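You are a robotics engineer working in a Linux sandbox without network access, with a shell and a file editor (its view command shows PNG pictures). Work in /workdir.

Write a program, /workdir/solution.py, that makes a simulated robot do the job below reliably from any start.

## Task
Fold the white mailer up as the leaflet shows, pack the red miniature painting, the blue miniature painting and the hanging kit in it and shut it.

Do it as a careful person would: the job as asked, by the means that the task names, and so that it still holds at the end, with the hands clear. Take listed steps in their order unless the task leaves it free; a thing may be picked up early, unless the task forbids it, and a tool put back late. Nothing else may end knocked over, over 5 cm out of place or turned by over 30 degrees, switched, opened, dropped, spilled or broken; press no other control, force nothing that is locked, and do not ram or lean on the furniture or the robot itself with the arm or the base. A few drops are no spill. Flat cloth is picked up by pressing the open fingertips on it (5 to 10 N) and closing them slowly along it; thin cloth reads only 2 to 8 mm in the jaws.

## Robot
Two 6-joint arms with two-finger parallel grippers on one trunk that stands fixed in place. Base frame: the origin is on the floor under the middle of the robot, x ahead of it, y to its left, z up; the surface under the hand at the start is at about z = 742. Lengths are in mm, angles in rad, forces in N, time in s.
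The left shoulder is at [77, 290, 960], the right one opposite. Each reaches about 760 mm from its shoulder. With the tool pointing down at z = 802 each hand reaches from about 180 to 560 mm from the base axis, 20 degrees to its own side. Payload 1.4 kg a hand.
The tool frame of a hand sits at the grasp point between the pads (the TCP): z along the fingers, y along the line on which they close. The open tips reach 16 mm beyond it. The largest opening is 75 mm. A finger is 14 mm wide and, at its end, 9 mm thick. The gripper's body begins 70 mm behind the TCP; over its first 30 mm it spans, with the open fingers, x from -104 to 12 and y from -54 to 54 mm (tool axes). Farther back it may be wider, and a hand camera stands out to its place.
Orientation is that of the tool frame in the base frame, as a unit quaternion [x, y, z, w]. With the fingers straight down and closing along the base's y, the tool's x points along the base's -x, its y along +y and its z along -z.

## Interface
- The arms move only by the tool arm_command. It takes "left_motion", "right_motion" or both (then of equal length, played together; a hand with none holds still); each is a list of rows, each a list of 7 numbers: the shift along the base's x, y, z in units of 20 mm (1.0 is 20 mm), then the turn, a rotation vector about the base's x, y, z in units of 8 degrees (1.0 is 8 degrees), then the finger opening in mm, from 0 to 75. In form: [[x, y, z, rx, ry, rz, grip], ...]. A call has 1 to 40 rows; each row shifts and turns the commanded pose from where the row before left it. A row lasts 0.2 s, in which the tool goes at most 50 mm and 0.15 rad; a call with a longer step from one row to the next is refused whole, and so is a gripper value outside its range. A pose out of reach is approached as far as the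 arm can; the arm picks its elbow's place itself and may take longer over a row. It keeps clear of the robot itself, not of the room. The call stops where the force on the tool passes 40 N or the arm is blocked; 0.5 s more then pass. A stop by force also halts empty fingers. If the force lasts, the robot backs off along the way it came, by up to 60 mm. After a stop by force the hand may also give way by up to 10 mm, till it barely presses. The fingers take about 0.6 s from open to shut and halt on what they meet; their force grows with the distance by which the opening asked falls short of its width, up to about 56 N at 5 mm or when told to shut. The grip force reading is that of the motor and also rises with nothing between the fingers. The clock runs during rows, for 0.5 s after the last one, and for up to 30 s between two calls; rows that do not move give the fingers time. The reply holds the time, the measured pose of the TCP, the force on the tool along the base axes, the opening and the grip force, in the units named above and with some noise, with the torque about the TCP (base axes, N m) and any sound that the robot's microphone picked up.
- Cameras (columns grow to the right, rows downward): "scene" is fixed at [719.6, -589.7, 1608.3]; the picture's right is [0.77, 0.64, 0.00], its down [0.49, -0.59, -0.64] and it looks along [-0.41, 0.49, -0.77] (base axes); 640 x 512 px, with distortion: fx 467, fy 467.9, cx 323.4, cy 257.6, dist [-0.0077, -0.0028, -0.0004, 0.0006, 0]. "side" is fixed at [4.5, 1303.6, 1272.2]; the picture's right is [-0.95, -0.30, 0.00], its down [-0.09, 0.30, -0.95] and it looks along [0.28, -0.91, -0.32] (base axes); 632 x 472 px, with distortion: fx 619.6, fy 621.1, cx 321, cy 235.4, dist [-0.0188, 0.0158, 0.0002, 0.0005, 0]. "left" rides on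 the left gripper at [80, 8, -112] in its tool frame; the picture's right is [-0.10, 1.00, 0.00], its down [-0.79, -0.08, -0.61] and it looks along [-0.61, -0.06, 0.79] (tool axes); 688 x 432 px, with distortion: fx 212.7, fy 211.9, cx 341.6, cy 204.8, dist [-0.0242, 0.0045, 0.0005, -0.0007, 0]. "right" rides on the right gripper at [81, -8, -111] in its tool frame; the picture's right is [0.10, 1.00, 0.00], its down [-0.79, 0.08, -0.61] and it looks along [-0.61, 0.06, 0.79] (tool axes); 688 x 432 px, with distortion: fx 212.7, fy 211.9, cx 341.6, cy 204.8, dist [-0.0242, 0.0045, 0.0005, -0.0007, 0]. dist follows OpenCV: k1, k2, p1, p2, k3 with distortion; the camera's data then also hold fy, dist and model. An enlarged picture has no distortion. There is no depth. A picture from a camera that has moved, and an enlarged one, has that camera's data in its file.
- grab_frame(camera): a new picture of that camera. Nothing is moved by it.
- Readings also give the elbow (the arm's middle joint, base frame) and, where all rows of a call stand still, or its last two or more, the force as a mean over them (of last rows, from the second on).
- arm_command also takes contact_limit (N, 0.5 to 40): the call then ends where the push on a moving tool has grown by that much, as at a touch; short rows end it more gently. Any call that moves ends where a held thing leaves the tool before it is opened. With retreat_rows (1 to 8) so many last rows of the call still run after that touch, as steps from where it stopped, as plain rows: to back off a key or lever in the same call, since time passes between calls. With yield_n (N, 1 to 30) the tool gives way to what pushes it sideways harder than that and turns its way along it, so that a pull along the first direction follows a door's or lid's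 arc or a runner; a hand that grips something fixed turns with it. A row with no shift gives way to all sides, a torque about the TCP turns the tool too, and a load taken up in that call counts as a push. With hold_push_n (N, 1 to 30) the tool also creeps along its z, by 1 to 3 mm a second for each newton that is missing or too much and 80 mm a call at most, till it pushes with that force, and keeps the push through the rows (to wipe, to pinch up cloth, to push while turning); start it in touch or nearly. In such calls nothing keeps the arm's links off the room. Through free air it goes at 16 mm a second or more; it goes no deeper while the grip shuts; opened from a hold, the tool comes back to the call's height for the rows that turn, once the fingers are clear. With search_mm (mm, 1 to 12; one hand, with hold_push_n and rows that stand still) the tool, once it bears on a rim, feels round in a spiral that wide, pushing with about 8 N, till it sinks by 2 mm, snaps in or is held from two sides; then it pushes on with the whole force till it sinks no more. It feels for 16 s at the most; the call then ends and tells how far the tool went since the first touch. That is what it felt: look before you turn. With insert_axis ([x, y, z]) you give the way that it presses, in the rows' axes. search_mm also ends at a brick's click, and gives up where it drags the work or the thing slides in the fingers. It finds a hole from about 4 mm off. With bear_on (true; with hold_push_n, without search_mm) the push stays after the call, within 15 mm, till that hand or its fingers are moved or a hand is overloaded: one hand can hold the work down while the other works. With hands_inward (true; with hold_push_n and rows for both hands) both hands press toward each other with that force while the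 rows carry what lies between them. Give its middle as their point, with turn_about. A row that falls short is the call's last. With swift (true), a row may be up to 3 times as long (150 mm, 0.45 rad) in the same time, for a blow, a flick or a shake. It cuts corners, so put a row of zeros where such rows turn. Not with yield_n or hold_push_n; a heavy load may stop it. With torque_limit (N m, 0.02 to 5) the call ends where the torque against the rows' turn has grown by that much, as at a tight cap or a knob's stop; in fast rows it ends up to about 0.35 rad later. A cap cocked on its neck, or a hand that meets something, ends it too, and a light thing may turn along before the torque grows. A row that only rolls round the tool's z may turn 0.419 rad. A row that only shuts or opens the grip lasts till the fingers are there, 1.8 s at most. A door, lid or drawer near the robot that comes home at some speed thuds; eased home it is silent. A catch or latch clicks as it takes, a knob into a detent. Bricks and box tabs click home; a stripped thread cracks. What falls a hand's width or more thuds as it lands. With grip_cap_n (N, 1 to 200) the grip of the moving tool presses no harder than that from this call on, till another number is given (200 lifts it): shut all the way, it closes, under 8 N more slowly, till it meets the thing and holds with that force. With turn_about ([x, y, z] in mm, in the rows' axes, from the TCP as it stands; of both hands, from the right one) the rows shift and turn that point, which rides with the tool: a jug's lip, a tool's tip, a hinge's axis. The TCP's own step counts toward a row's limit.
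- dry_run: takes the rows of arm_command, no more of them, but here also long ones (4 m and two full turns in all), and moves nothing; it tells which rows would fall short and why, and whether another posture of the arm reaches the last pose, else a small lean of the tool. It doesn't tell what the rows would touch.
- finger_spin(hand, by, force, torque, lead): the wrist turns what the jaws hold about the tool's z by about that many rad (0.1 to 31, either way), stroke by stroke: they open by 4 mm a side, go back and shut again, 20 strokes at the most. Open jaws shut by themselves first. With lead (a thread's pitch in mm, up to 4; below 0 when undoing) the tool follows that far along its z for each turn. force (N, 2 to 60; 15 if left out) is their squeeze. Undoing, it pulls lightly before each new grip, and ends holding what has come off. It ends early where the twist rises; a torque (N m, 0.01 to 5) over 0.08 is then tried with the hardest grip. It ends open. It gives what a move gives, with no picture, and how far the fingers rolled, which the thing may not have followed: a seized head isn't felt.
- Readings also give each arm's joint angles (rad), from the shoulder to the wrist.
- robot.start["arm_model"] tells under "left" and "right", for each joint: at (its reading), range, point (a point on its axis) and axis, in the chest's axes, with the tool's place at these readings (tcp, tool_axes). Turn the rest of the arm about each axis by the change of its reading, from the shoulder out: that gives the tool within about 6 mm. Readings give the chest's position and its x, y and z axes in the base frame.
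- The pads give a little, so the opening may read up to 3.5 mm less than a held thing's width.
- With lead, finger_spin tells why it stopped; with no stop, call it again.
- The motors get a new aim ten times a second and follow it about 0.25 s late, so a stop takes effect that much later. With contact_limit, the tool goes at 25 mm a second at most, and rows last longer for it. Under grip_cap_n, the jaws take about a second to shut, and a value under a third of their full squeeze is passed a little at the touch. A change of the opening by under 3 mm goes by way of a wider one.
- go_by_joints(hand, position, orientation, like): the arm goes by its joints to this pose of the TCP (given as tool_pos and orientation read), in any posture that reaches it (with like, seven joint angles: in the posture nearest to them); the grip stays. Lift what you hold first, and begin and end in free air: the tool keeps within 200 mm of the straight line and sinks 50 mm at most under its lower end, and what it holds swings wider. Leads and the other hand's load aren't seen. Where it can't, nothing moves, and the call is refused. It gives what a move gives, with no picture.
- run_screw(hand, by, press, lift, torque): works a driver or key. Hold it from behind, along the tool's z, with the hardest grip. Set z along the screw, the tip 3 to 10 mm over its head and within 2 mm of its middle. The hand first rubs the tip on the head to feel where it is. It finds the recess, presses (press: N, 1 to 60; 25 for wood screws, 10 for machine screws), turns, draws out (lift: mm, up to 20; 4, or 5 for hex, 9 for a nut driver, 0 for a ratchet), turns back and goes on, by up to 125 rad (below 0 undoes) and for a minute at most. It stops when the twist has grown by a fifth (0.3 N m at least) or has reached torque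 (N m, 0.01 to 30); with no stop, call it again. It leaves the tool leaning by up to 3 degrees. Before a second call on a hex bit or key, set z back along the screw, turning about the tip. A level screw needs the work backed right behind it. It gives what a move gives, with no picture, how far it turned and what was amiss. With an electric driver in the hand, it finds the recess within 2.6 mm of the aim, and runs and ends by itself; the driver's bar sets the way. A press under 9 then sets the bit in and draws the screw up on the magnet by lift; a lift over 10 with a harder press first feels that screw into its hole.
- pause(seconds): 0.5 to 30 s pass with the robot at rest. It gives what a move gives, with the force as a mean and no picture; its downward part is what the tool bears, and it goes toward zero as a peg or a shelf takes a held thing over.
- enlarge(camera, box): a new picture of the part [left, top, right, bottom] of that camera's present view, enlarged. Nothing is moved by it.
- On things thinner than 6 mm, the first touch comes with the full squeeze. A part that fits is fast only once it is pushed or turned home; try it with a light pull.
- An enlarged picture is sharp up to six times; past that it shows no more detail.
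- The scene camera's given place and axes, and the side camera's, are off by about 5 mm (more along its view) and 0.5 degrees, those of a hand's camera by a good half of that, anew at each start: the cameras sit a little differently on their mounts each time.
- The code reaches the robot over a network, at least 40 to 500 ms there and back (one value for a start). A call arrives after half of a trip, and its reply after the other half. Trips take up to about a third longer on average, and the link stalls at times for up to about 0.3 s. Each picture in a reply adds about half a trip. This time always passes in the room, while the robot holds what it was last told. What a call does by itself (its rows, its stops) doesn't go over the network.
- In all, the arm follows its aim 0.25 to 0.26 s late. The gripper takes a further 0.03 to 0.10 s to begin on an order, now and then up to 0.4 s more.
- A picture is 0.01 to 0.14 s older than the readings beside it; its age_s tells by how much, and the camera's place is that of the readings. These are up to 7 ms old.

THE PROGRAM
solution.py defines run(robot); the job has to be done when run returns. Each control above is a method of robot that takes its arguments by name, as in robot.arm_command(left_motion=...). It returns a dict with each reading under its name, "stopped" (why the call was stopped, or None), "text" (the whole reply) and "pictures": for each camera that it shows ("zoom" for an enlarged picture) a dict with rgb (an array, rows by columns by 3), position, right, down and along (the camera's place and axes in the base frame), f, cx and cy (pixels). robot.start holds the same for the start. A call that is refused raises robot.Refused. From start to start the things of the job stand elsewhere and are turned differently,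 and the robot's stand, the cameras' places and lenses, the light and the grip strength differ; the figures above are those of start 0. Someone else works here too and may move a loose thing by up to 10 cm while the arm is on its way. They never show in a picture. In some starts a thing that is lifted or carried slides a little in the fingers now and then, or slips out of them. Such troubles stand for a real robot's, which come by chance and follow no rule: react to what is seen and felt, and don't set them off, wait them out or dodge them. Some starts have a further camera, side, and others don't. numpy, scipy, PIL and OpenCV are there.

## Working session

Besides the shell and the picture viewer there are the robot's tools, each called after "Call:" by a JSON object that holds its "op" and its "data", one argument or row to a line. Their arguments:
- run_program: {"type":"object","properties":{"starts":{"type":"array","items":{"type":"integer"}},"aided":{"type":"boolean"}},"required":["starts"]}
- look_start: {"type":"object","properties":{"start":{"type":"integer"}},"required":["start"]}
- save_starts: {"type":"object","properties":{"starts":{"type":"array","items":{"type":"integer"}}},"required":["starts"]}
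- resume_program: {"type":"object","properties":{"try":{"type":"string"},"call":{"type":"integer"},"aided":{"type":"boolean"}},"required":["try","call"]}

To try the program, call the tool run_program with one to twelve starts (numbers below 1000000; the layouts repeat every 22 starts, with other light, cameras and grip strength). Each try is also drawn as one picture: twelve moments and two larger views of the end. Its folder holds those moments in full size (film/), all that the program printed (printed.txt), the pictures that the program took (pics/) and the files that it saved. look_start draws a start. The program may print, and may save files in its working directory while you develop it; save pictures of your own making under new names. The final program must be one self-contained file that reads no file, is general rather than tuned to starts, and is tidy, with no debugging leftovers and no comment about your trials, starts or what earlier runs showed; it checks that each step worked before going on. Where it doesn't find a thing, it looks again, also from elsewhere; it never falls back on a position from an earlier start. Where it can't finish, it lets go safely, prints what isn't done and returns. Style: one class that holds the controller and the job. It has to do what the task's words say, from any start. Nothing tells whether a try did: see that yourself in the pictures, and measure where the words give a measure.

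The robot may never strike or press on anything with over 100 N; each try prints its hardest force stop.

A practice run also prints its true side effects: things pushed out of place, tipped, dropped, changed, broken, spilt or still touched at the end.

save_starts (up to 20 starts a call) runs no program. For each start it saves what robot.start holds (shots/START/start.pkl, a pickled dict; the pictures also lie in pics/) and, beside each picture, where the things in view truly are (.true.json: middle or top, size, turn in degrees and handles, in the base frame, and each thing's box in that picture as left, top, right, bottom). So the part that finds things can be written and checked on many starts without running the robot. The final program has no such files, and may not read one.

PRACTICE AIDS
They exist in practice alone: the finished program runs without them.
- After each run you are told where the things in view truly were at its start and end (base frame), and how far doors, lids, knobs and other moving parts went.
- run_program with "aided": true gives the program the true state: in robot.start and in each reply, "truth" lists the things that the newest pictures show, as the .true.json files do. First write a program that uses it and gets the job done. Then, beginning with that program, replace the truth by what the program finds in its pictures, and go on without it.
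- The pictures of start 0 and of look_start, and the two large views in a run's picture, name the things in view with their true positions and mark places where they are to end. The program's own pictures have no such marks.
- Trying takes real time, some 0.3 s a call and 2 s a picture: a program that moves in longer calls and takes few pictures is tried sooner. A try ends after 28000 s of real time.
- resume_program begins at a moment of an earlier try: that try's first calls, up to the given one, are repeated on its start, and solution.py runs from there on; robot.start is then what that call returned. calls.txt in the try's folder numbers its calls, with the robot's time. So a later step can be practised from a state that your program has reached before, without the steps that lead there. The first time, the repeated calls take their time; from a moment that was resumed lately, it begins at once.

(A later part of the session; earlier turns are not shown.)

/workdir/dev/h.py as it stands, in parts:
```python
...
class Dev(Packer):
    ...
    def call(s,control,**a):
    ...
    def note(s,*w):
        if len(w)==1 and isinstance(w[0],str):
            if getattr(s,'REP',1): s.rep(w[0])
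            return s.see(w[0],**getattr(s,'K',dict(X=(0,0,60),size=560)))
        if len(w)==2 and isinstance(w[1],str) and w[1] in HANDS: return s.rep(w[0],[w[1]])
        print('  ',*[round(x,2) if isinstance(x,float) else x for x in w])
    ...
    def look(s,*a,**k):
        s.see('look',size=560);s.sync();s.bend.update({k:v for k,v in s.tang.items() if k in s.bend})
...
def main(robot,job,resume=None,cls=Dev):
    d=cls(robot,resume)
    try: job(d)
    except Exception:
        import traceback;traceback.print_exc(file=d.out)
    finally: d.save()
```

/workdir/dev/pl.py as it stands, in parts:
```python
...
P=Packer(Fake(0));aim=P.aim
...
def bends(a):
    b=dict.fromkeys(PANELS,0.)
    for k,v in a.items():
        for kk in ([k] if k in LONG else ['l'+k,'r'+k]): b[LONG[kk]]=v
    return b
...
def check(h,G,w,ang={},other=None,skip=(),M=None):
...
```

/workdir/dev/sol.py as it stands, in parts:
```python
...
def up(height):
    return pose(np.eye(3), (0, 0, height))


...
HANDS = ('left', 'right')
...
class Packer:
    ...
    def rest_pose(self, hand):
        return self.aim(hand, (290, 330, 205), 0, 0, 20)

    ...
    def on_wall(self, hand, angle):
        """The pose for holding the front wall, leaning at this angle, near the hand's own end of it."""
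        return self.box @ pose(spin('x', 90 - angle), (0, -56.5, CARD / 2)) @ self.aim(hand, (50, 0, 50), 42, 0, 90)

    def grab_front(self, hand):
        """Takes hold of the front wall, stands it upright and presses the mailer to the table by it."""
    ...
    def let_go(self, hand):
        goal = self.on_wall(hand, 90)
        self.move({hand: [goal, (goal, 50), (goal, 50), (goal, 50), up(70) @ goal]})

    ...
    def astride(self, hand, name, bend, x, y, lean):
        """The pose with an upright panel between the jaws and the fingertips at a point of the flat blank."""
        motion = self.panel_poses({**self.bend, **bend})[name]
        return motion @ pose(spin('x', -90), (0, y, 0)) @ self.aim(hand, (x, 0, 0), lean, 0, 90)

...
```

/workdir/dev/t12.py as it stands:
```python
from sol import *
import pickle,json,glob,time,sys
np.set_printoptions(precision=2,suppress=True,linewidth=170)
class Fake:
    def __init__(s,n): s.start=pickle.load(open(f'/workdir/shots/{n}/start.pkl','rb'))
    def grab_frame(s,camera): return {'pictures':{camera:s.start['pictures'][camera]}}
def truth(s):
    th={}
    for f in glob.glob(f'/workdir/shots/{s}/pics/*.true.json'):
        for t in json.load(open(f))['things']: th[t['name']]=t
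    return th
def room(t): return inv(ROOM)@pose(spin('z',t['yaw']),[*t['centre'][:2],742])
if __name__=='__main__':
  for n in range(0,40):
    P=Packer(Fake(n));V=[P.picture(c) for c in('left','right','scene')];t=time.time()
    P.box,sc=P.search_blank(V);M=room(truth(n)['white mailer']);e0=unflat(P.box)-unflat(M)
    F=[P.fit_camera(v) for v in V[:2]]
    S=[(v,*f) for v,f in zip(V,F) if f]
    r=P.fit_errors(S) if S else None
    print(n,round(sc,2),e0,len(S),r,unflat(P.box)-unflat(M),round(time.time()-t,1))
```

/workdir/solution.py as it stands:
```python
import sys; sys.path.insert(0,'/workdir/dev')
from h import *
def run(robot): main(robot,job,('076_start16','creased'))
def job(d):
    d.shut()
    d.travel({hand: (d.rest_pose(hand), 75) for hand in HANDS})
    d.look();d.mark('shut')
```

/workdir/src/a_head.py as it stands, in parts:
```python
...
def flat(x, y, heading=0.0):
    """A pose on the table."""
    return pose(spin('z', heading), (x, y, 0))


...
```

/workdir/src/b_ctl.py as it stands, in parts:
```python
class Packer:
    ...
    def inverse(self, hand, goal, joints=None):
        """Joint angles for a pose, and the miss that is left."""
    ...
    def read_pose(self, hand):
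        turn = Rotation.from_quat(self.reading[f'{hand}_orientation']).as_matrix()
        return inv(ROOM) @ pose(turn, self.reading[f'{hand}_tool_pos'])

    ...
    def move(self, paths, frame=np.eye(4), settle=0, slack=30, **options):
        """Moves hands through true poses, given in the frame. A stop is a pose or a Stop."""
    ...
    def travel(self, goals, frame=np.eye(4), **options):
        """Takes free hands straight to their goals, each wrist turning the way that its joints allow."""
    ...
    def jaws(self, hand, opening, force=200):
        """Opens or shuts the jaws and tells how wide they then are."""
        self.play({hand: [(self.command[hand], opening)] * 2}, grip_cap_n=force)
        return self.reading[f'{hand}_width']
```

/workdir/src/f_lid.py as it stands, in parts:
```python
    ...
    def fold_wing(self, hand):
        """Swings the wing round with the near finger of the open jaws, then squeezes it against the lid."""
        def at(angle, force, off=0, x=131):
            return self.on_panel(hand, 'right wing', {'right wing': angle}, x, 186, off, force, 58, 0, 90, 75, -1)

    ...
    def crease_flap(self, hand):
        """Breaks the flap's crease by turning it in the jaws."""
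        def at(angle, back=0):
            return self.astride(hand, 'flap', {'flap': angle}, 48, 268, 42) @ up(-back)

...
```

```bash
cd /workdir; cat src/e_goods.py src/f_lid.py; cat dev/h.py; cat w v; cat dev/dry.py dev/pl.py dev/lidlog.py dev/mk.py
```

```text
    # ------------------------------------------------------------ handling the goods

    def grasp(self, hand, turn, lean):
        """The tool's pose in the frame of one of the goods, with the jaws across its short side."""
        return flat(0, 0, turn) @ self.aim(hand, (0, 0, 3 + lean / 12), lean, 0, 90)

    def best_grasp(self, hand, places, leans):
        """The grasp that leaves the arm most room at these places; of equal ones, that with the first lean."""
        grasps = [self.grasp(hand, turn, lean) for lean in leans for turn in (0, 180)]
        return max(grasps, key=lambda grasp: min(15, *(self.margin(hand, up(height) @ place @ grasp, 75)
                                                       for place in places for height in (0, 90))))

    def seek(self, names):
        """Finds goods on the table, from more and more viewpoints."""
        missing = list(names)
        for stand in (None, ((400, 380, 230), -10, 0, 0), ((200, 380, 230), 10, 15, 45), ((420, 330, 200), 0, -15, 90)):
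            if stand:
                self.travel({hand: (self.aim(hand, *stand), 75) for hand in HANDS})
            views = [self.picture(camera) for camera in (*HANDS, 'scene')]
            for name in missing[:]:
                fits = [fit for fit in (self.spot(view, name) for view in views) if fit and fit[1] < 6]
                if fits:
                    self.goods[name] = min(fits, key=lambda fit: fit[1])[0]
                    missing.remove(name)
            if not missing:
                return
        raise RuntimeError(f'the {missing[0]} is not to be seen')

    def pick(self, name, leans):
        """Picks up one of the goods; tells which hand has it, and the tool's pose in its frame."""
        for _ in range(6):
            place = self.goods[name]
            hand = 'left' if place[0, 3] < self.box[0, 3] else 'right'
            self.travel({hand: (up(90) @ place @ self.best_grasp(hand, [place], leans), 75)})
            fit = self.spot(self.picture(hand), name)
            if not fit or fit[1] > 4:
                self.travel({hand: self.rest_pose(hand)})
                self.seek([name])
                continue
            self.goods[name] = fit[0]
            self.note('spotted', name, unflat(fit[0]), fit[1])
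            grasp = self.best_grasp(hand, [fit[0]], leans)
            goal = fit[0] @ grasp
            if norm((fit[0] - place)[:3, 3]) > 25 or norm(unrot(inv(goal) @ self.where(hand))) > 0.6:
                continue
            self.move({hand: up(30) @ goal}, settle=1)
            self.move({hand: goal}, step=12)
            self.jaws(hand, 0, 25)
            self.move({hand: up(20) @ goal}, step=12)
            if self.holds(hand, name):
                return hand, grasp
            self.move({hand: [goal, (goal, 75), (goal, 75), (goal, 75), up(95) @ goal]}, step=15)
        raise RuntimeError(f'the {name} could not be picked up')

    def holds(self, hand, name):
        return abs(self.reading[f'{hand}_width'] + 1.5 - GOODS[name][0][1]) < 5

    def clear_table(self):
        """Puts aside those goods that lie where the mailer is going to be turned and folded."""
        spots = {'left': [(x, y) for x in (-400, -510) for y in (350, 470)], 'right': [(535, 350), (535, 470)]}
        for _ in range(7):
            self.seek(GOODS)
            near = [name for name, place in self.goods.items() if -340 < place[0, 3] < 500]
            if not near:
                return
            hand, grasp = self.pick(near[0], (0, 12, -12))
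            others = np.array([place[:2, 3] for name, place in self.goods.items() if name != near[0]])
            spot = max(spots[hand], key=lambda spot: min(norm(others - spot, axis=1).min(), 110))
            goal = max((up(1) @ flat(*spot, turn - SIGN[hand] * 70) @ grasp for turn in (0, 180)),
                       key=lambda goal: self.margin(hand, goal, 75))
            self.move({hand: up(30) @ self.where(hand)})
            self.travel({hand: up(50) @ goal})
            self.move({hand: goal}, step=15)
            self.jaws(hand, 75)
            self.move({hand: up(100) @ goal})
            self.travel({hand: self.rest_pose(hand)})
        raise RuntimeError('the table could not be cleared for folding')


    def pack(self, name, layer):
        """Lays one of the goods on the pile in the middle of the mailer."""
        hand, grasp = self.pick(name, (18, 12, 24))
        goal = max((pose(spin('x', 7) @ spin('z', turn), (SIGN[hand] * 4, 11, 3)) @ grasp for turn in (0, 180)),
                   key=lambda goal: SIGN[hand] * goal[0, 0])
        self.travel({hand: pose(np.eye(3), (SIGN[hand] * 230, -10, 25)) @ goal}, self.box)
        self.move({hand: [pose(np.eye(3), (SIGN[hand] * x, y, 92)) @ goal for x, y in ((180, -10), (0, 0))]}, self.box, settle=1)
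        self.note('above')
        goal = up(CARD + 16 * layer) @ goal
        self.move({hand: [up(10) @ goal, up(-2) @ goal]}, self.box, step=12)
        self.note('laid')
        self.jaws(hand, self.reading[f'{hand}_width'] + 9)
        self.move({hand: [up(92 - 16 * layer) @ goal]}, self.box, step=20)
        self.move({hand: [pose(np.eye(3), (SIGN[hand] * 200, -10, 100 - 16 * layer)) @ goal]}, self.box, step=40)
        self.note('packed')


    # ------------------------------------------------------------ shutting

    def astride(self, hand, name, bend, x, y, lean):
        """The pose with an upright panel between the jaws and the fingertips at a point of the flat blank."""
        motion = self.panel_poses({**self.bend, **bend})[name]
        return motion @ pose(spin('x', -90), (0, y, 0)) @ self.aim(hand, (x, 0, 0), lean, 0, 90)

    def fold_wing(self, hand):
        """Swings the wing round with the near finger of the open jaws, then squeezes it against the lid."""
        def at(angle, force, off=0, x=131):
            return self.on_panel(hand, 'right wing', {'right wing': angle}, x, 186, off, force, 58, 0, 90, 75, -1)

        def around(x, y, opening):
            return flat(0, y) @ self.astride(hand, 'lid', {}, x, 186, 58), opening

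        self.travel({hand: at(0, 0, 16, 190)}, self.box)
        self.move({hand: at(0, 0, 16)}, self.box, settle=1)
        self.move({hand: [at(*stop) for stop in ((0, 0), (20, 3), (45, 2.2), (75, 2.7), (105, 3.4), (135, 4))]},
                  self.box, step=12)
        self.note('wing swept')
        self.move({hand: [around(46, 0, opening) for opening in (60, 40, 20)]}, self.box, step=8)
        width = self.jaws(hand, 0, 15)
        self.note('wing over')
        self.move({hand: [around(46, 0, 75)] * 4 + [around(46, -25, 75), around(80, -25, 75), around(170, -25, 75)]},
                  self.box, grip_cap_n=200)
        self.note('wing set')

    def crease_flap(self, hand):
        """Breaks the flap's crease by turning it in the jaws."""
        def at(angle, back=0):
            return self.astride(hand, 'flap', {'flap': angle}, 48, 268, 42) @ up(-back)

        self.travel({hand: (at(0, 70), 60)}, self.box)
        self.move({hand: at(0)}, self.box, settle=1)
        self.jaws(hand, 0, 20)
        self.move({hand: [at(angle) for angle in (20, 40, 62)]}, self.box, turn=.1)
        self.note('flap over')
        self.move({hand: [at(30), (at(30), 60), at(30), at(30), at(30, 70)]}, self.box, grip_cap_n=200)
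        self.note('flap set')

    def shut(self):
        """The left jaws take the lid and its flap down by their corner; the right fingers back the mailer."""
        def on_flap(lid, flap, along, force, lean, pitch, opening, off=0, x=5):
            return self.on_panel('left', 'flap', {'back': 90, 'lid': lid, 'flap': flap}, x, 240.5 + along, off, force,
                                 lean, pitch, 90, opening, -1)

        def on_lid(lid, force, pitch, opening):
            return self.on_panel('left', 'lid', {'back': 90, 'lid': lid}, 5, 195, 0, force, 35, pitch, 90, opening, 1)

        def backing(x, off):
            return self.touch('right', np.array([x, 58 + off, 22]), np.array([0, 1, 0]), 0, 58, -10)

        self.travel({'right': backing(130, 20), 'left': on_flap(-5, 10, 56, 0, 48, -3, 75, 20, 110)}, self.box)
        self.move({'right': backing(10, 14), 'left': on_flap(-5, 20, 56, 0, 48, -3, 75, 20)}, self.box)
        self.move({'right': backing(10, 2)}, self.box, step=6, settle=1)
        self.note('backed')
        for stop in ((-4, 28, 58, 0, 48, -3, 75), (7, 45, 61, 2.2, 48, -3, 75), (12, 65, 62, 3, 48, -5, 75), (12, 85, 60, 3.7, 46, -8, 75),
                     (10, 105, 58, 4.5, 44, -12, 75), (12, 118, 55, 5, 42, -15, 64), (27, 120, 50, 4, 40, -4, 50),
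                     (42, 120, 45, 4, 37, 14, 46), (55, 120, 40, 4, 35, 26, 43), (63, 120, 38, 4, 35, 33, 43)):
            self.move({'left': on_flap(*stop)}, self.box, step=10, turn=.08)
            self.note(f'lid {stop[0]}')
        for stop in ((68, 3, 20, 55), (78, 4, 8, 75), (91, 8, 4, 75)):
            self.move({'left': on_lid(*stop)}, self.box, step=10, turn=.08)
            self.note(f'lid {stop[0]}')
        self.call('pause', seconds=5)
        self.move({'right': [backing(10, 15), backing(130, 25)],
                   'left': [on_lid(91, 0, 4, 75), up(60) @ on_lid(91, 0, 4, 75).pose]}, self.box, step=15)
        self.note('shut')

    def slide(self, hand, goal):
        """Takes the mailer, held by its front wall, to another place."""
        self.move({hand: [up(2) @ self.on_wall(hand, 90)]})
        self.box = goal
        self.move({hand: [up(2) @ self.on_wall(hand, 90)] * 2 + [Stop(self.on_wall(hand, 90), None, (0, 0, -8))]}, step=15)
import sys,os,glob,pickle,subprocess
sys.path.insert(0,'/workdir/dev')
from sol import *
np.set_printoptions(precision=1,suppress=True,linewidth=170)
NAMES={'front wall':'front','back wall':'back','lid flap':'flap','tuck flap':'flap','lid':'lid'}
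def pname(n):
    n=n.replace('white mailer','').strip()
    return NAMES.get(n,n.replace('outer wall','outer').replace('inner wall','inner').replace('wall top','top').replace('lid wing','wing'))
def sh(n): return {'front':'F','back':'B','lid':'L','flap':'T'}.get(n,''.join(w[0] for w in n.split()))
def room(t): return inv(ROOM)@pose(spin('z',t['yaw']),[*t['centre'][:2],742])
class Dev(Packer):
    clicks=0
    KEEP=('robot','out','pics','marks')
    def __init__(s,robot,resume=None):
        s.out=open('log.txt','w',buffering=1);sys.stdout=s.out;s.pics=[];s.marks={}
        if resume:
            run,name=resume;f=glob.glob(f'/workdir/runs/{run:03d}_*/marks.pkl' if isinstance(run,int) else f'/workdir/runs/{run}*/marks.pkl')[0]
            s.marks=pickle.load(open(f,'rb'));s.__dict__.update(pickle.loads(s.marks[name]));s.robot=robot
            if not isinstance(s.adrift,set): s.adrift=set(HANDS)
            old=dict(s.reading);s.reading.update({k:v for k,v in robot.start.items() if k!='pictures'})
            print('resumed',name,s.n,[norm(np.subtract(old[h+'_tool_pos'],s.reading[h+'_tool_pos'])).round(1) for h in HANDS])
            s.marks={k:v for k,v in s.marks.items() if pickle.loads(v)['n']<=s.n}
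        else:
            super().__init__(robot);s.cams=list(robot.start['pictures']);s.n=0;s.tb=None;s.tang={}
    def mark(s,name):
        s.marks[name]=pickle.dumps({k:v for k,v in s.__dict__.items() if k not in s.KEEP});print(f'== {name} call {s.n} t={s.reading["time"]}')
        pickle.dump(s.marks,open('marks.pkl','wb'))
    def call(s,control,**a):
        r=super().call(control,**a);s.n+=1;s.last=r if control!='grab_frame' else None
        extra=[l for l in r.get('text','').split('\n') if any(w in l for w in('sound','short by','hear','click','thud'))]
        if r.get('stopped') or extra: print('   !!',s.n,r.get('stopped'),extra)
        if r.get('truth'):
            t=r['truth'];s.seen={pname(x['name']):x['now'] for x in t if 'now' in x};s.tang.update(s.seen)
            for x in t:
                if x['name']=='white mailer': s.tb=room(x);s.tilt=x['tilt']
            s.things={x['name']:x for x in t}
        return r
    def picture(s,camera,tag=''):
        v=super().picture(camera)
        s.pics.append(dict({k:x for k,x in v.items() if k!='colour'},tag=tag or getattr(s,'tag',''),tb=s.tb,tang=dict(s.tang),seen=getattr(s,'seen',{}),things=getattr(s,'things',{}),box=s.box,bend=dict(s.bend),hands={h:(s.where(h),s.reading[h+'_width']) for h in HANDS}))
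        return v
    def note(s,*w):
        if len(w)==1 and isinstance(w[0],str):
            if getattr(s,'REP',1): s.rep(w[0])
            return s.see(w[0],**getattr(s,'K',dict(X=(0,0,60),size=560)))
        if len(w)==2 and isinstance(w[1],str) and w[1] in HANDS: return s.rep(w[0],[w[1]])
        print('  ',*[round(x,2) if isinstance(x,float) else x for x in w])
    def zoom(s,cam='scene',X=(40,0,50),size=400,tag=''):
        if not hasattr(s,'fixed'): s.fixed={}
        if cam not in s.fixed: s.fixed[cam]={k:x for k,x in Packer.picture(s,cam).items() if k not in('colour',)}
        p=s.fixed[cam];X=carry(s.box,X);u=s.project(p,X);w=size*p['f']/norm(X-p['pose'][:3,3])/2
        H,W=p['rgb'].shape[:2];h=w*H/W;u=np.clip(u,[w,h],[W-w,H-h])
        r=s.call('enlarge',camera=cam,box=[int(b) for b in(u[0]-w,u[1]-h,u[0]+w,u[1]+h)])
        s.pics.append(dict(rgb=list(r['pictures'].values())[0]['rgb'],tag=tag,camera=cam+'z'));s.tr(tag)
    def tr(s,tag=''):
        if s.tb is None: return
        print(f'    #{len(s.pics)-1} {tag}',*[f'{sh(k)}={v:.0f}'+('' if k in s.seen else '?') for k,v in s.tang.items() if abs(v)>=1],'| dM',unflat(inv(s.box)@getattr(s,'gauge',np.eye(4))@s.tb),f'tilt{s.tilt}' if s.tilt else '')
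    def see(s,tag='',cam='side',**k):
        if cam=='side' and 'side' not in getattr(s,'cams',['side']): cam='scene'
        if cam in('side','scene'): s.zoom(cam,tag=tag,**k)
        else: s.picture(cam,tag);s.tr(tag)
    def rep(s,tag='',hands=HANDS):
        o=[]
        for h in hands:
            P=inv(s.box)@s.where(h);R=(ROOM@s.box)[:3,:3].T
            o.append(f"{h[0]}:{carry(P,(0,0,16))} l{np.degrees(np.arctan2(-SIGN[h]*P[0,2],-P[2,2])):.0f} p{np.degrees(np.arcsin(P[1,2])):.0f} F{R@np.array(s.reading[h+'_ft_force'])} w{s.reading[h+'_width']}")
        print(f"[{s.reading['time']:.0f}] {tag}",*o)
    def sync(s,cam='scene'):
        if not hasattr(s,'gauge'): s.gauge=s.box@inv(s.tb);return
        s.box=s.gauge@s.tb;s.box=flat(*unflat(s.box))
    def look(s,*a,**k):
        s.see('look',size=560);s.sync();s.bend.update({k:v for k,v in s.tang.items() if k in s.bend})
    def save(s):
        pickle.dump(dict(pics=s.pics),open('data.pkl','wb'));s.out.flush()
def main(robot,job,resume=None,cls=Dev):
    d=cls(robot,resume)
    try: job(d)
    except Exception:
        import traceback;traceback.print_exc(file=d.out)
    finally: d.save()
#!/bin/bash
# compact log: w hand [pics cols width]
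h=$1; shift
N=300 ./v "${1:-all}" ${2:-6} ${3:-280} | sed -E 's/ [a-zA-Z]+=-?[0-9]+\?//g' | if [ $h = r ]; then sed -E 's/l:\[.*w[0-9.]+ r:/r:/'; elif [ $h = l ]; then sed -E 's/ r:\[.*//'; elif [ $h = b ]; then cat; else grep -v '^\['; fi | tr -s ' ' | cut -c1-190
#!/bin/bash
# usage: [R=run] [K=lastK] v [pics] [cols] [w]
if [ -n "$K" ]; then for r in $(ls -d /workdir/runs/* | tail -$K); do echo $r; tail -${N:-30} $r/log.txt; done; exit; fi
if [ -n "$R" ]; then r=$(ls -d /workdir/runs/${R}* | head -1); else r=$(ls -d /workdir/runs/* | tail -1); fi; n=$(basename $r | cut -d_ -f1); echo $r
[ -z "$Q" ] && cat $r/log.txt | tail -${N:-80}
rm -f /tmp/v.png; python3 /workdir/dev/view.py $(basename $r) "${1:-all}" ${2:-4} ${3:-420}
"""offline check of solution.py's job"""
import sys; sys.path.insert(0,'/workdir/dev'); sys.path.insert(0,'/workdir')
import h,os
from h import *
from pl import pdist
os.makedirs('/tmp/dry',exist_ok=True);os.chdir('/tmp/dry')
class R:
    start={}
def dry(cls):
  class Dry(cls):
    def __init__(s,robot,resume=None):
        out=sys.stdout;super().__init__(robot,resume);sys.stdout=s.out=out;s.T=0
    def play(s,stops,step=30,turn=.13,**o):
        rows={k:[r for r,_ in s.rows(k,p,step,turn)] for k,p in stops.items()};worst={}
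        n=max(map(len,rows.values()));s.T+=n*.2+.9
        for i in range(n):
            for k,p in rows.items():
                if i<len(p):
                    r=p[i];tw,sf=np.radians(r[3:6])*8@ROOM[:3,:3],20*np.array(r[:3])@ROOM[:3,:3]
                    s.command[k]=pose(rot(tw)@s.command[k][:3,:3],s.command[k][:3,3]+sf);s.grip[k]=r[6]
            if i%2 and i<n-1: continue
            H={k:s.hull(k,s.command[k],s.grip[k]) for k in HANDS};c={}
            for k in rows:
                if H[k] is None: c[k+' ik']=-99
                else:
                    c[k+' slab']=s.trunk_gap(H[k])-18
                    c[k+' leaflet']=min((np.hypot(np.maximum(0,p[:,0]+130),np.maximum(0,585+np.maximum(p[:,2],0)*.2-p[:,1]))-r).min() for p,r in H[k].values())-10
            if all(H.values()): c['arms']=s.gap(*H.values())-45
            for k,v in c.items():
                if v<worst.get(k,(0,))[0]: worst[k]=(round(v),f'{i+1}/{n}')
        if worst:
            import traceback;print('  DRY',[f'{f.name}:{f.lineno}' for f in traceback.extract_stack() if f.name not in('<module>','main','play','move','run')][-3:],worst)
        for k in rows:
            P=ROOM@s.command[k];s.reading[k+'_tool_pos']=P[:3,3];s.reading[k+'_orientation']=Rotation.from_matrix(P[:3,:3]).as_quat()
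            q=np.zeros(7);q[JOINTS]=s.inverse(k,s.command[k])[0];s.reading[k+'_joint angles']=q;s.reading[k+'_width']=max(2.6,s.grip[k])
        return True
    def call(s,*a,**k): return {'text':'','stopped':None}
    def see(s,*a,**k): pass
    rep=tr=sync=mark=save=picture=look=note=see
  return Dry
import solution
def main(robot,job,resume=None,cls=Dev):
    d=dry(cls)(robot,resume);d.DRY=True
    job(d);print('dry ok, seconds',round(d.T))
if __name__=='__main__':
    solution.main=main;solution.run(R())
from t12 import *
from h import sh
P=Packer(Fake(0));aim=P.aim
def pdist(F,o,X):
    Y=(X-F[:3,3])@F[:3,:3];o=np.array(o,float);e=np.roll(o,-1,0)-o
    d=Y[:,None,:2]-o[None];t=np.clip((d*e).sum(2)/(e*e).sum(1),0,1)
    dd=np.linalg.norm(d-t[...,None]*e,axis=2).min(1)
    a=o[None];b=np.roll(o,-1,0)[None];y=Y[:,None,1];x=Y[:,None,0]
    cr=((a[...,1]>y)!=(b[...,1]>y))&(x<a[...,0]+(y-a[...,1])*(b[...,0]-a[...,0])/(b[...,1]-a[...,1]+1e-9))
    ins=cr.sum(1)%2==1
    return np.hypot(np.where(ins,0,dd),Y[:,2])-1.4
LONG={sh(k):k for k in PANELS}
def bends(a):
    b=dict.fromkeys(PANELS,0.)
    for k,v in a.items():
        for kk in ([k] if k in LONG else ['l'+k,'r'+k]): b[LONG[kk]]=v
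    return b
CY=385
def check(h,G,w,ang={},other=None,skip=(),M=None):
    M=flat(0,CY) if M is None else M;H=P.hull(h,M@G,w)
    if H is None:return {'ik':-1}
    q=P.inverse(h,M@G)[0];rg=P.chain[h]['range']
    F=P.panel_poses(bends(ang));out={'slab':P.trunk_gap(H)-18,'lim':np.degrees(np.minimum(q-rg[:,0],rg[:,1]-q).min()-.06)*3}
    H['fingers']=(carry(M@G,P.finger_points(w,4)),0)
    out['table']=min(p[:,2].min()-r for k,(p,r) in H.items() if k!='fingers')
    z=H['fingers'][0][:,2].min()
    if z<-2: out['tipz']=z
    for k in PANELS:
        if sh(k) in skip or abs(F[k][2,2]-1)<1e-6:continue
        d,j=min((pdist(M@F[k],PANELS[k][3],p).min()-r,j) for j,(p,r) in H.items());out[sh(k)+'/'+j[:3]]=d
    if other is not None:
        O=P.hull(OTHER[h],M@other[0],other[1]);out['oth']=-99 if O is None else P.gap(H,O)-15
    return out
def brief(c,lim=12): return ' '.join(f'{k}:{v:.0f}' for k,v in c.items() if v<lim) or 'ok'
def scan(f,a,b,ok=10):
    print('     '+''.join(f'{j:>10}' for j in b))
    for i in a:
        row=''
        for j in b:
            c=f(i,j);k=min(c,key=c.get);row+=f"{'.' if k=='ik' else 'ok' if c[k]>ok else k[:7]+str(round(c[k])):>10}"
        print(f'{i:>5}'+row)
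import re,sys,glob
sys.path.insert(0,'/workdir/dev')
from h import *
L=open(sorted(glob.glob('/workdir/runs/*/log.txt'))[-1]).read().split('\n')
for a,b in zip(L,L[1:]):
    if '!!' in a or 'Error' in a: print(a)
    m=re.search(r'l:\[(.*?)\] l(-?\d+) p(-?\d+) F\[(.*?)\] w([\d.]+)',a)
    if not m: continue
    p=np.array(m[1].split(),float);pitch=float(m[3]);w=float(m[5]);lean=float(m[2])
    g=lambda k:float((re.search(r' '+k+r'=(-?\d+)',b) or [0,0])[1])
    bend=dict.fromkeys(PANELS,0.);bend.update(back=g('B'),lid=g('L'),flap=g('T'))
    M=Packer.panel_poses(bend);dm=np.array(re.search(r'dM \[(.*?)\]',b)[1].split(),float);p=carry(inv(flat(*dm)),p)
    d=np.array([0,np.cos(np.radians(pitch)),np.sin(np.radians(pitch))*np.cos(np.radians(lean))])
    print(a[:14],'BLT',g('B'),g('L'),g('T'),'w',g('rw'),g('lw'),'near',carry(inv(M['flap']),p-d*(w/2+4))[1:]-(240.5,0),'far',carry(inv(M['lid']),p+d*(w/2+4))[1:]-(240.5,0),'F',m[4],dm)
import glob
src=''.join(open(f).read() for f in sorted(glob.glob('/workdir/src/*.py')))
open('/workdir/dev/sol.py','w').write(src)
```

```bash
cd /workdir; ls pics start0/pics shots/16 shots/16/pics runs/075_start16 runs/077_start16 runs/076_start16; cat runs/077_start16/log.txt | cut -c1-220 | tail -40; cat runs/076_start16/solution.py
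```

```text
pics:

runs/075_start16:
calls.txt
data.pkl
film.png
log.txt
marks.pkl
printed.txt
solution.py

runs/076_start16:
calls.txt
film.png
log.txt
printed.txt
solution.py

runs/077_start16:
calls.txt
data.pkl
film.png
log.txt
printed.txt
solution.py

shots/16:
pics
start.pkl

shots/16/pics:
000_left.json
000_left.png
000_left.true.json
000_right.json
000_right.png
000_right.true.json
000_scene.json
000_scene.png
000_scene.true.json
000_side.json
000_side.png
000_side.true.json

start0/pics:
000_left.json
000_left.png
000_right.json
000_right.png
000_scene.json
000_scene.png
000_side.json
000_side.png
resumed creased 438 [np.float64(1.4), np.float64(0.7)]
[858] backed l:[  0.5 113.9 245.6] l48 p-3 F[-1.2 -3.1 -0.8] w75.2 r:[ 8.5 66.6 22.7] l58 p-10 F[-1.5  5.8 -3. ] w0.0
    #0 backed ro=90 rt=92 rfe=90? ri=88 rbe=90 lfe=90? F=90 B=84 lt=92? rw=96 lo=90 L=1 T=28 li=88 lbe=90? lw=86? | dM [ 0. -1. -0.] 
[860] lid -4 l:[  1.4  88.4 241. ] l48 p-2 F[1.5 5.8 1.3] w75.2 r:[ 8.4 66.2 22.3] l58 p-10 F[ 0.5  3.1 -1.3] w0.0
    #1 lid -4 ro=90 rt=92 rfe=90? ri=88 rbe=90 lfe=90? F=90 B=84 lt=92? rw=96 lo=90 L=3 T=28 li=88 lbe=90? lw=86? | dM [ 0. -1. -0.] 
[863] lid 7 l:[  1.4  34.1 223.4] l48 p-4 F[2.1 5.2 3. ] w75.1 r:[ 8.5 66.2 22.3] l58 p-10 F[-0.6  2.3 -1.2] w0.0
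    #2 lid 7 ro=90 rt=92 rfe=90? ri=88 rbe=90 lfe=90? F=90 B=90 lt=92? rw=96 lo=90? L=11 T=38 li=88 lbe=90? lw=86 | dM [ 0. -1. -0.] 
[865] lid 12 l:[  2.3  10.4 199. ] l48 p-5 F[-0.6 -3.6  0.4] w75.2 r:[ 8.5 66.1 22.3] l58 p-10 F[ 0.2  2.2 -1.1] w0.0
    #3 lid 12 ro=90 rt=91 rfe=90? ri=88 rbe=90 lfe=90? F=90 B=91 lt=92? rw=96 lo=90? L=17 T=53 li=88 lbe=90? lw=86 | dM [ 0. -1. -0.] 
[867] lid 12 l:[  2.8   8.6 178.4] l46 p-8 F[-1.9 -5.   2.4] w75.2 r:[ 8.5 66.1 22.3] l58 p-10 F[-0.5  1.4 -1.3] w0.0
    #4 lid 12 ro=90 rt=91 rfe=90? ri=88 rbe=90 lfe=90? F=90 B=91 lt=92? rw=96 lo=90? L=23 T=61 li=88 lbe=90? lw=86 | dM [ 0. -1. -0.] 
[869] lid 10 l:[  4.8  14.1 161.8] l44 p-13 F[-2.1 -7.9  3.9] w75.2 r:[ 8.4 66.3 22.3] l58 p-10 F[-0.3  2.1 -1.4] w0.0
    #5 lid 10 ro=90 rt=91 rfe=90? ri=88 rbe=90 lfe=90? F=90 B=91 lt=92? rw=96 lo=90? L=34 T=54 li=88 lbe=90? lw=88 | dM [ 0.  2. -0.] 
[871] lid 12 l:[  6.8  23.2 153.3] l43 p-14 F[1.4 3.4 6.4] w64.4 r:[ 8.3 67.  22.3] l58 p-10 F[-0.7  2.3 -2.1] w0.0
    #6 lid 12 ro=90 rt=91 rfe=90? ri=88 rbe=90 lfe=90? F=90 B=91 lt=92? rw=96 lo=90? L=41 T=33 li=88 lbe=90? lw=88 | dM [ 0.  3. -0.] 
[872] lid 27 l:[  0.6  32.5 143.5] l41 p2 F[2.4 5.4 2.5] w50.1 r:[ 8.1 67.1 22.2] l58 p-10 F[ 0.4  1.6 -0.9] w0.0
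    #7 lid 27 ro=90 rt=91 rfe=90? ri=88 rbe=90 lfe=90? F=90 B=91 lt=92 rw=96 lo=90? L=42 T=31 li=88? lbe=90? lw=88 | dM [ 1.  3. -0.] 
[875] lid 42 l:[ -5.1  21.6 140.7] l39 p22 F[-1.3  2.   3.8] w45.9 r:[ 8.  67.1 22.2] l58 p-10 F[-0.9  1.4 -0.6] w0.0
    #8 lid 42 ro=90 rt=91 rfe=90? ri=88 rbe=90 lfe=90? F=90 B=91 lt=92 rw=96 lo=90? L=50 T=31 li=88? lbe=90? lw=88 | dM [ 1.  3. -0.] 
[877] lid 55 l:[ -8.5  10.1 133. ] l38 p34 F[-1.   1.8  3.6] w42.9 r:[ 8.1 67.1 22.2] l58 p-10 F[-1.   0.9 -1.3] w0.0
    #9 lid 55 ro=90 rt=91 rfe=90? ri=88 rbe=90 lfe=90? F=90 B=91 lt=92 rw=96 lo=90? L=59 T=31 li=88? lbe=90? lw=89 | dM [ 1.  2. -0.] 
[879] lid 63 l:[-10.2   2.7 122.1] l38 p41 F[-0.4  0.6  4. ] w42.9 r:[ 8.1 67.  22.2] l58 p-10 F[ 0.4  1.3 -0.6] w0.0
    #10 lid 63 ro=90 rt=91 rfe=90? ri=88 rbe=90 lfe=90? F=90 B=91 lt=92 rw=96 lo=90? L=68 T=31 li=88? lbe=90? lw=89 | dM [ 1.  2. -0.] 
[881] lid 68 l:[  1.9 -38.   90.7] l34 p19 F[ 0.5 -1.1  2.4] w54.7 r:[ 8.1 67.  22.3] l58 p-10 F[-0.2  2.  -0.7] w0.0
    #11 lid 68 ro=90? rt=91 rfe=90? ri=88 rbe=90? lfe=90? F=90 B=91 lt=92 rw=96 lo=90 L=87 T=31 li=88 lbe=90? lw=89 | dM [ 13. -46. -10.] 
[883] lid 78 l:[  0.5 -53.8  84.3] l35 p7 F[-1.3 -2.   0.7] w74.8 r:[ 8.  66.9 22.3] l58 p-10 F[-0.5  1.1 -1. ] w0.0
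    #12 lid 78 ro=90? rt=91 rfe=90? ri=88 rbe=90? lfe=90? F=90 B=91 lt=92 rw=96 lo=90 L=87 T=28 li=88 lbe=90? lw=89 | dM [  9. -73. -10.] 
[885] lid 91 l:[  1.6 -55.7  80. ] l35 p3 F[-1.7 -0.2 10.4] w74.6 r:[ 8.  66.9 22.3] l58 p-10 F[-0.8  1.  -0.8] w0.0
    #13 lid 91 ro=90? rt=91 rfe=90? ri=88 rbe=90? lfe=90? F=90 B=91 lt=92 rw=96 lo=90 L=87 T=26 li=88 lbe=90? lw=89 | dM [  9. -73. -10.] 
[894] shut l:[  1.3 -51.4 136.8] l35 p4 F[-0.3 -1.4 -2.1] w74.8 r:[126.7  89.9  23.1] l58 p-10 F[-0.6  1.1 -0.9] w0.0
    #14 shut ro=90? rt=91 rfe=90? ri=88? rbe=90 lfe=90? F=90 B=91 lt=92 rw=96 lo=90 L=55 T=28 li=88 lbe=90? lw=89 | dM [  9. -73. -10.] 
    #15 look ro=90 rt=91 rfe=90? ri=88 rbe=90 lfe=90? F=90? B=91? lt=92 rw=96 lo=90 L=55 T=28 li=88 lbe=90? lw=89 | dM [  9. -73. -10.] 
== shut call 474 t=898.0
import sys; sys.path.insert(0,'/workdir/dev')
from h import *
def run(robot): main(robot,job,('075_start16','left end'))
def job(d):
    d.K=dict(X=(0,0,90),size=450);d.cams=['scene'];d.REP=1
    if not hasattr(d,'DRY'):
        d.seek(GOODS)
        for layer,name in enumerate(GOODS):
            d.pack(name,layer);print({k:(v['centre'],v['yaw'],v['tilt']) for k,v in d.things.items() if k in GOODS})
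            d.travel({hand: (d.rest_pose(hand), 75) for hand in HANDS})
    d.look();d.mark('packed')
    d.grab_front('left');d.slide('left',flat(0,350));d.note('slid')
    d.fold_wing('right');d.let_go('left');d.travel({hand: (d.rest_pose(hand), 75) for hand in HANDS})
    d.look();d.mark('right wing')
    d.grab_front('right');d.fold_wing('left');d.mark('left wing');d.crease_flap('left');d.let_go('right')
    d.travel({hand: (d.rest_pose(hand), 75) for hand in HANDS})
    d.look();d.mark('creased')
    d.shut()
    d.travel({hand: (d.rest_pose(hand), 75) for hand in HANDS})
    d.look();d.mark('shut')
```

View /tmp/v.png

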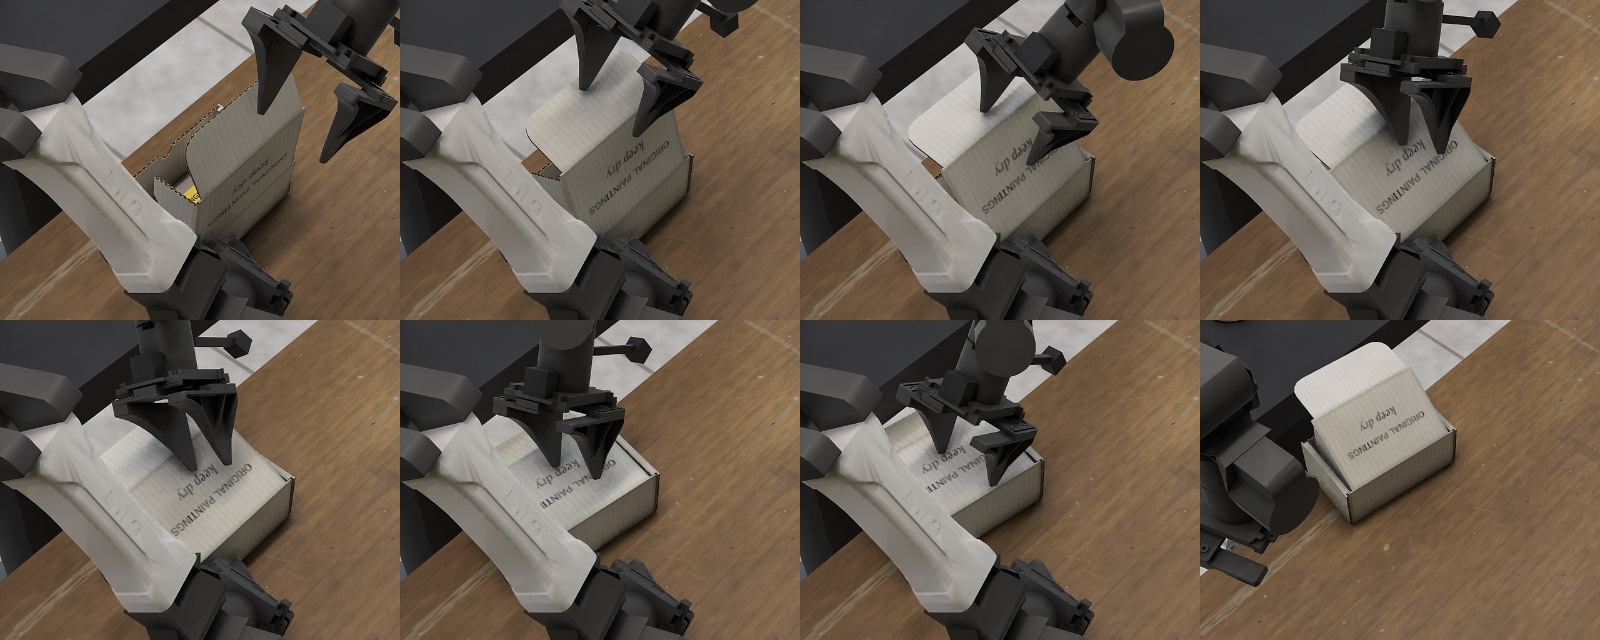

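```bash
cd /workdir/dev; cat > t27.py <<'E'
from pl import *
import sys
P.bend.update(bends(dict(F=90,B=90,fe=90,be=90,o=90,t=90,i=90,w=92)))
A=dict(F=90,B=90,fe=90,be=90,o=90,t=90,i=90,w=92)
for (cx,cy,hd) in ((0,350,0),(0,380,0),(40,350,0),(0,380,15),(0,380,-15),(-40,390,15),(-40,390,30)):
  for lean,x in ((20,25),(32,35),(45,40)):
    M=flat(cx,cy,hd);P.box=M
    hold=inv(M)@P.on_wall('right',90)
    o=[]
    for L,T in ((0,0),(0,40),(-10,90),(-14,105),(-14,115),(-14,125)):
        G=P.astride('left','flap',{'lid':L,'flap':T},x,272,lean)
        c=check('left',G,3,dict(A,L=L,T=T),(hold,3),('T',),M);k=min(c,key=c.get)
        o.append(f"{'.' if k=='ik' else 'ok' if c[k]>8 else k[:7]+str(round(c[k])):>10}")
    print(cx,cy,hd,lean,*o)
E
python3 t27.py
```

```text
0 350 0 20         ok         ok     oth-17          .          .          .
0 350 0 32         ok         ok       oth4          .          .          .
0 350 0 45         ok         ok         ok          .          .          .
0 380 0 20         ok         ok     oth-17          .          .          .
0 380 0 32         ok         ok       oth4          .          .          .
0 380 0 45         ok         ok         ok          .          .          .
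40 350 0 20         ok         ok     oth-17          .          .          .
40 350 0 32         ok         ok       oth4          .          .          .
40 350 0 45         ok         ok         ok          .          .          .
0 380 15 20         ok         ok     oth-17          .          .          .
0 380 15 32         ok         ok       oth4          .          .          .
0 380 15 45         ok         ok         ok          .          .          .
0 380 -15 20          .         ok     oth-17          .          .          .
0 380 -15 32         ok         ok       oth4          .          .          .
0 380 -15 45         ok         ok         ok          .          .          .
-40 390 15 20         ok         ok     oth-17          .          .          .
-40 390 15 32         ok         ok       oth4          .          .          .
-40 390 15 45         ok         ok         ok          .          .          .
-40 390 30 20         ok         ok     oth-17          .          .          .
-40 390 30 32         ok         ok       oth4          .          .          .
-40 390 30 45         ok         ok         ok          .          .          .
```

```bash
cd /workdir/dev; cat > t27.py <<'E'
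from pl import *
A=dict(F=90,B=90,fe=90,be=90,o=90,t=90,i=90,w=92);P.bend.update(bends(A))
print(np.degrees(P.chain['left']['range']).T)
for (cx,cy,hd,lean) in ((0,380,0,32),(0,380,0,55),(0,400,-40,55),(-100,400,-40,55),(100,400,0,45)):
    M=flat(cx,cy,hd);q=None;print(cx,cy,hd,lean)
    for L,T in ((0,0),(0,40),(0,70),(0,85),(0,100),(0,115)):
        G=M@P.astride('left','flap',{'lid':L,'flap':T},40,272,lean)
        q,m=P.inverse('left',G,q);print('  ',T,np.degrees(q),round(m))
E
python3 t27.py
```

```text
[[-148.  -88.    2.  -88.    2. -118.]
 [ 173.  118.  175.   88.  178.  118.]]
0 380 0 32
   0 [ 28.1  30.6  68.4  64.6  62.1 -57.9] 0
   40 [ 39.7   0.4 123.8   6.5  86.6 -60.7] 0
   70 [ 48.1   5.8 150.9 -49.3 103.9 -74.8] 0
   85 [ 50.1  25.6 155.9 -84.6 107.9 -86. ] 13
   100 [ 49.7  45.3 169.3 -84.6 107.1 -97.9] 253
   115 [  47.7   83.1  171.6  -84.6  103.3 -108.4] 531
0 380 0 55
   0 [ 19.8  22.   90.6  41.6  39.6 -57.8] 0
   40 [ 27.1  -0.7 134.2 -11.4  55.8 -65.1] 0
   70 [ 32.3   8.  156.  -61.7  66.2 -78.5] 0
   85 [ 33.5  26.1 160.  -84.6  68.4 -87. ] 47
   100 [ 33.2  42.5 171.6 -84.6  67.9 -95.9] 250
   115 [  31.5   66.   171.6  -84.6   64.6 -104.2] 419
0 400 -40 55
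   0 [  23.4   65.9   13.2   84.6   37.1 -111.3] 80
   40 [  18.8  114.6    5.4   84.6   27.9 -114.6] 389
   70 [  15.4  114.6    5.4   84.6   17.6 -114.6] 406
   85 [  13.   114.6    5.4   84.6    7.9 -114.6] 414
   100 [  11.1  114.6    5.4   84.6    5.4 -114.6] 439
   115 [   9.8  114.6    5.4   84.6    5.4 -114.6] 472
-100 400 -40 55
   0 [  11.3   54.6   29.6   80.1   37.8 -114.6] 206
   40 [   6.1   36.2   75.7   84.6   27.2 -114.6] 142
   70 [   1.8   29.2   99.6   73.1   12.2 -114.6] 255
   85 [   0.6   32.3  101.5   84.6    5.4 -114.6] 357
   100 [ 0.4 78.7 71.3 84.6  7.  32.6] 306
   115 [  2.1 102.7  28.4  84.4   9.1  14.6] 464
100 400 0 45
   0 [ 33.5  39.5  59.6  52.   53.9 -46.9] 0
   40 [ 43.8  14.4 112.8  -3.7  78.7 -57.3] 0
   70 [ 50.4  20.1 135.  -51.   93.5 -74.7] 0
   85 [ 51.9  32.8 138.5 -77.7  96.7 -86. ] 0
   100 [ 51.6  48.1 138.4 -84.6  96.1 -97.9] 102
   115 [  49.6   60.   150.3  -84.6   91.7 -108.8] 289
```

```bash
cd /workdir; python3 - <<'E'
import re
s=open('dev/h.py').read()
s=s.replace("    def mark(s,name):","""    def rebase(s,n):
        s.n=n;s.adrift=set(HANDS);s.grip={h:75 for h in HANDS};s.command={h:s.read_pose(h) for h in HANDS};s.look()
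    def mark(s,name):""")
open('dev/h.py','w').write(s)
s=open('src/f_lid.py').read()
s=s.replace("""        width = self.jaws(hand, 0, 15)
        self.note('wing over')""","""        width = self.jaws(hand, 0, 15)
        self.call('pause', seconds=4)
        self.note('wing over')""")
s=s.replace("""        self.move({hand: [at(angle) for angle in (20, 40, 62)]}, self.box, turn=.1)
        self.note('flap over')
        self.move({hand: [at(30), (at(30), 60), at(30), at(30), at(30, 70)]}, self.box, grip_cap_n=200)""",
"""        self.move({hand: [at(angle, 0, lid) for angle, lid in ((20, 0), (40, -3), (65, -6), (91, -10))]}, self.box, turn=.1)
        self.note('flap over')
        self.call('pause', seconds=30)
        self.note('flap over')
        self.move({hand: [at(52), (at(52), 60), at(52), at(52), at(52, 70)]}, self.box, grip_cap_n=200)""")
s=s.replace("""        def at(angle, back=0):
            return self.astride(hand, 'flap', {'flap': angle}, 48, 268, 42) @ up(-back)""","""        def at(angle, back=0, lid=0):
            return self.astride(hand, 'flap', {'flap': angle, 'lid': lid}, 48, 268, 42) @ up(-back)""")
open('src/f_lid.py','w').write(s)
E
cat > solution.py <<'E'
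import sys; sys.path.insert(0,'/workdir/dev')
from h import *
def run(robot): main(robot,job,('075_start16','left end'))
def job(d):
    d.K=dict(X=(0,0,90),size=450);d.cams=['scene'];d.REP=1
    d.rebase(411);d.mark('right wing')
    d.grab_front('right');d.fold_wing('left');d.mark('left wing');d.crease_flap('left');d.let_go('right')
    d.travel({hand: (d.rest_pose(hand), 75) for hand in HANDS})
    d.look();d.mark('creased')
E
cd dev; python3 mk.py; python3 dry.py; sed -n 405,415p ../runs/076_start16/calls.txt | cut -c1-120
```

```text
dry ok, seconds 44
405 788.4 s arm_command
406 788.7 s enlarge
407 792.0 s arm_command
408 792.3 s enlarge
409 795.0 s arm_command
410 798.3 s arm_command
411 798.6 s enlarge
412 802.1 s arm_command
413 803.6 s arm_command
414 804.6 s arm_command
415 805.7 s arm_command
```

Call:
{"op": "resume_program", "data": {
  "try": "076_start16",
  "call": 411,
  "aided": true
}}

```text
start 16: the program ran to its end; ended at 890 s after 32 calls; force stops 0; side effects: none; picture: runs/078_start16/film.png
truly, at the start (base frame, mm): white mailer middle [402.0, -49.0, 743.0], turned -135.0 degrees; red miniature painting middle [449.0, 318.0, 750.0], turned -33.0 degrees; white mailer inside top [405.0, -52.0, 745.0], turned -135.0 degrees; blue miniature painting middle [315.0, 251.0, 750.0], turned 2.0 degrees; hanging kit middle [384.0, -348.0, 750.0], turned 81.0 degrees; white mailer right outer wall middle [310.0, -140.0, 743.0], turned to -0.0 degrees (shut 90.0, open 0.0); white mailer right wall top middle [281.0, -168.0, 743.0], turned to 0.0 degrees (shut 90.0, open 0.0); white mailer right front ear middle [256.0, -64.0, 743.0], turned to -0.0 degrees (shut 90.0, open 0.0); white mailer right inner wall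 middle [253.0, -195.0, 743.0], turned to 0.0 degrees (shut 90.0, open 0.0); white mailer right back ear middle [384.0, -195.0, 743.0], turned to 0.0 degrees (shut 90.0, open 0.0); white mailer left front ear middle [420.0, 97.0, 743.0], turned to -0.0 degrees (shut 90.0, open 0.0); white mailer front wall middle [337.0, 17.0, 743.0], turned to 0.0 degrees (shut 90.0, open 0.0); white mailer back wall middle [468.0, -115.0, 743.0], turned to -0.0 degrees (shut 90.0, open 0.0); white mailer left wall top middle [523.0, 70.0, 743.0], turned to 0.0 degrees (shut 90.0, open 0.0); white mailer right lid wing middle [453.0, -256.0, 743.0], turned to 0.0 degrees (shut 90.0, open 0.0); white mailer left outer wall middle [495.0, 42.0, 743.0], turned to -0.0 degrees (shut 90.0, open 0.0)
truly, at the end (base frame, mm): white mailer middle [360.0, -4.0, 743.0], turned -91.0 degrees; red miniature painting middle [370.0, -3.0, 753.0], turned -92.0 degrees; white mailer inside top [364.0, -4.0, 745.0], turned -91.0 degrees; blue miniature painting middle [371.0, -2.0, 769.0], turned -92.0 degrees; hanging kit middle [371.0, -8.0, 785.0], turned 89.0 degrees; white mailer right lid wing middle [402.0, -84.0, 873.0], turned to 95.9 degrees (shut 90.0, open 0.0); white mailer left lid wing middle [405.0, 72.0, 873.0], turned to 101.7 degrees (shut 90.0, open 0.0); white mailer right wall top middle [358.0, -94.0, 816.0], turned to 91.4 degrees (shut 90.0, open 0.0); white mailer left wall top middle [361.0, 86.0, 816.0], turned to 91.6 degrees (shut 90.0, open 0.0); white mailer right outer wall middle [358.0, -97.0, 780.0], turned to 89.6 degrees (shut 90.0, open 0.0); white mailer left outer wall middle [362.0, 90.0, 780.0], turned to 89.6 degrees (shut 90.0, open 0.0); white mailer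 left front ear middle [330.0, 87.0, 779.0], turned to 89.5 degrees (shut 90.0, open 0.0); white mailer right front ear middle [327.0, -93.0, 779.0], turned to 89.5 degrees (shut 90.0, open 0.0); white mailer right inner wall middle [358.0, -90.0, 780.0], turned to 88.1 degrees (shut 90.0, open 0.0); white mailer left inner wall middle [361.0, 83.0, 780.0], turned to 87.8 degrees (shut 90.0, open 0.0); white mailer right back ear middle [393.0, -94.0, 781.0], turned to 89.5 degrees (shut 90.0, open 0.0)
truly, parts that move: white mailer right outer wall turns from 90 (shut) to 0 (open) degrees: -0 at the start, -0 to 90.5 on the way, 89.6 at the end; white mailer right wall top turns from 90 (shut) to 0 (open) degrees: 0 at the start, 0 to 98.8 on the way, 91.4 at the end; white mailer right front ear turns from 90 (shut) to 0 (open) degrees: -0 at the start, -17.6 to 172 on the way, 89.5 at the end; white mailer right inner wall turns from 90 (shut) to 0 (open) degrees: 0 at the start, -0.1 to 111.2 on the way, 88.1 at the end; white mailer right back ear turns from 90 (shut) to 0 (open) degrees: 0 at the start, -29.5 to 166.3 on the way, 89.5 at the end; white mailer left front ear turns from 90 (shut) to 0 (open) degrees: -0 at the start, -17.6 to 172 on the way, 89.5 at the end; white mailer front wall turns from 90 (shut) to 0 (open) degrees: 0 at the start, 0 to 144.4 on the way, 90 at the end; white mailer back wall turns from 90 (shut) to 0 (open) degrees: -0 at the start, -0 to 148.6 on the way, 84.2 at the end
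```

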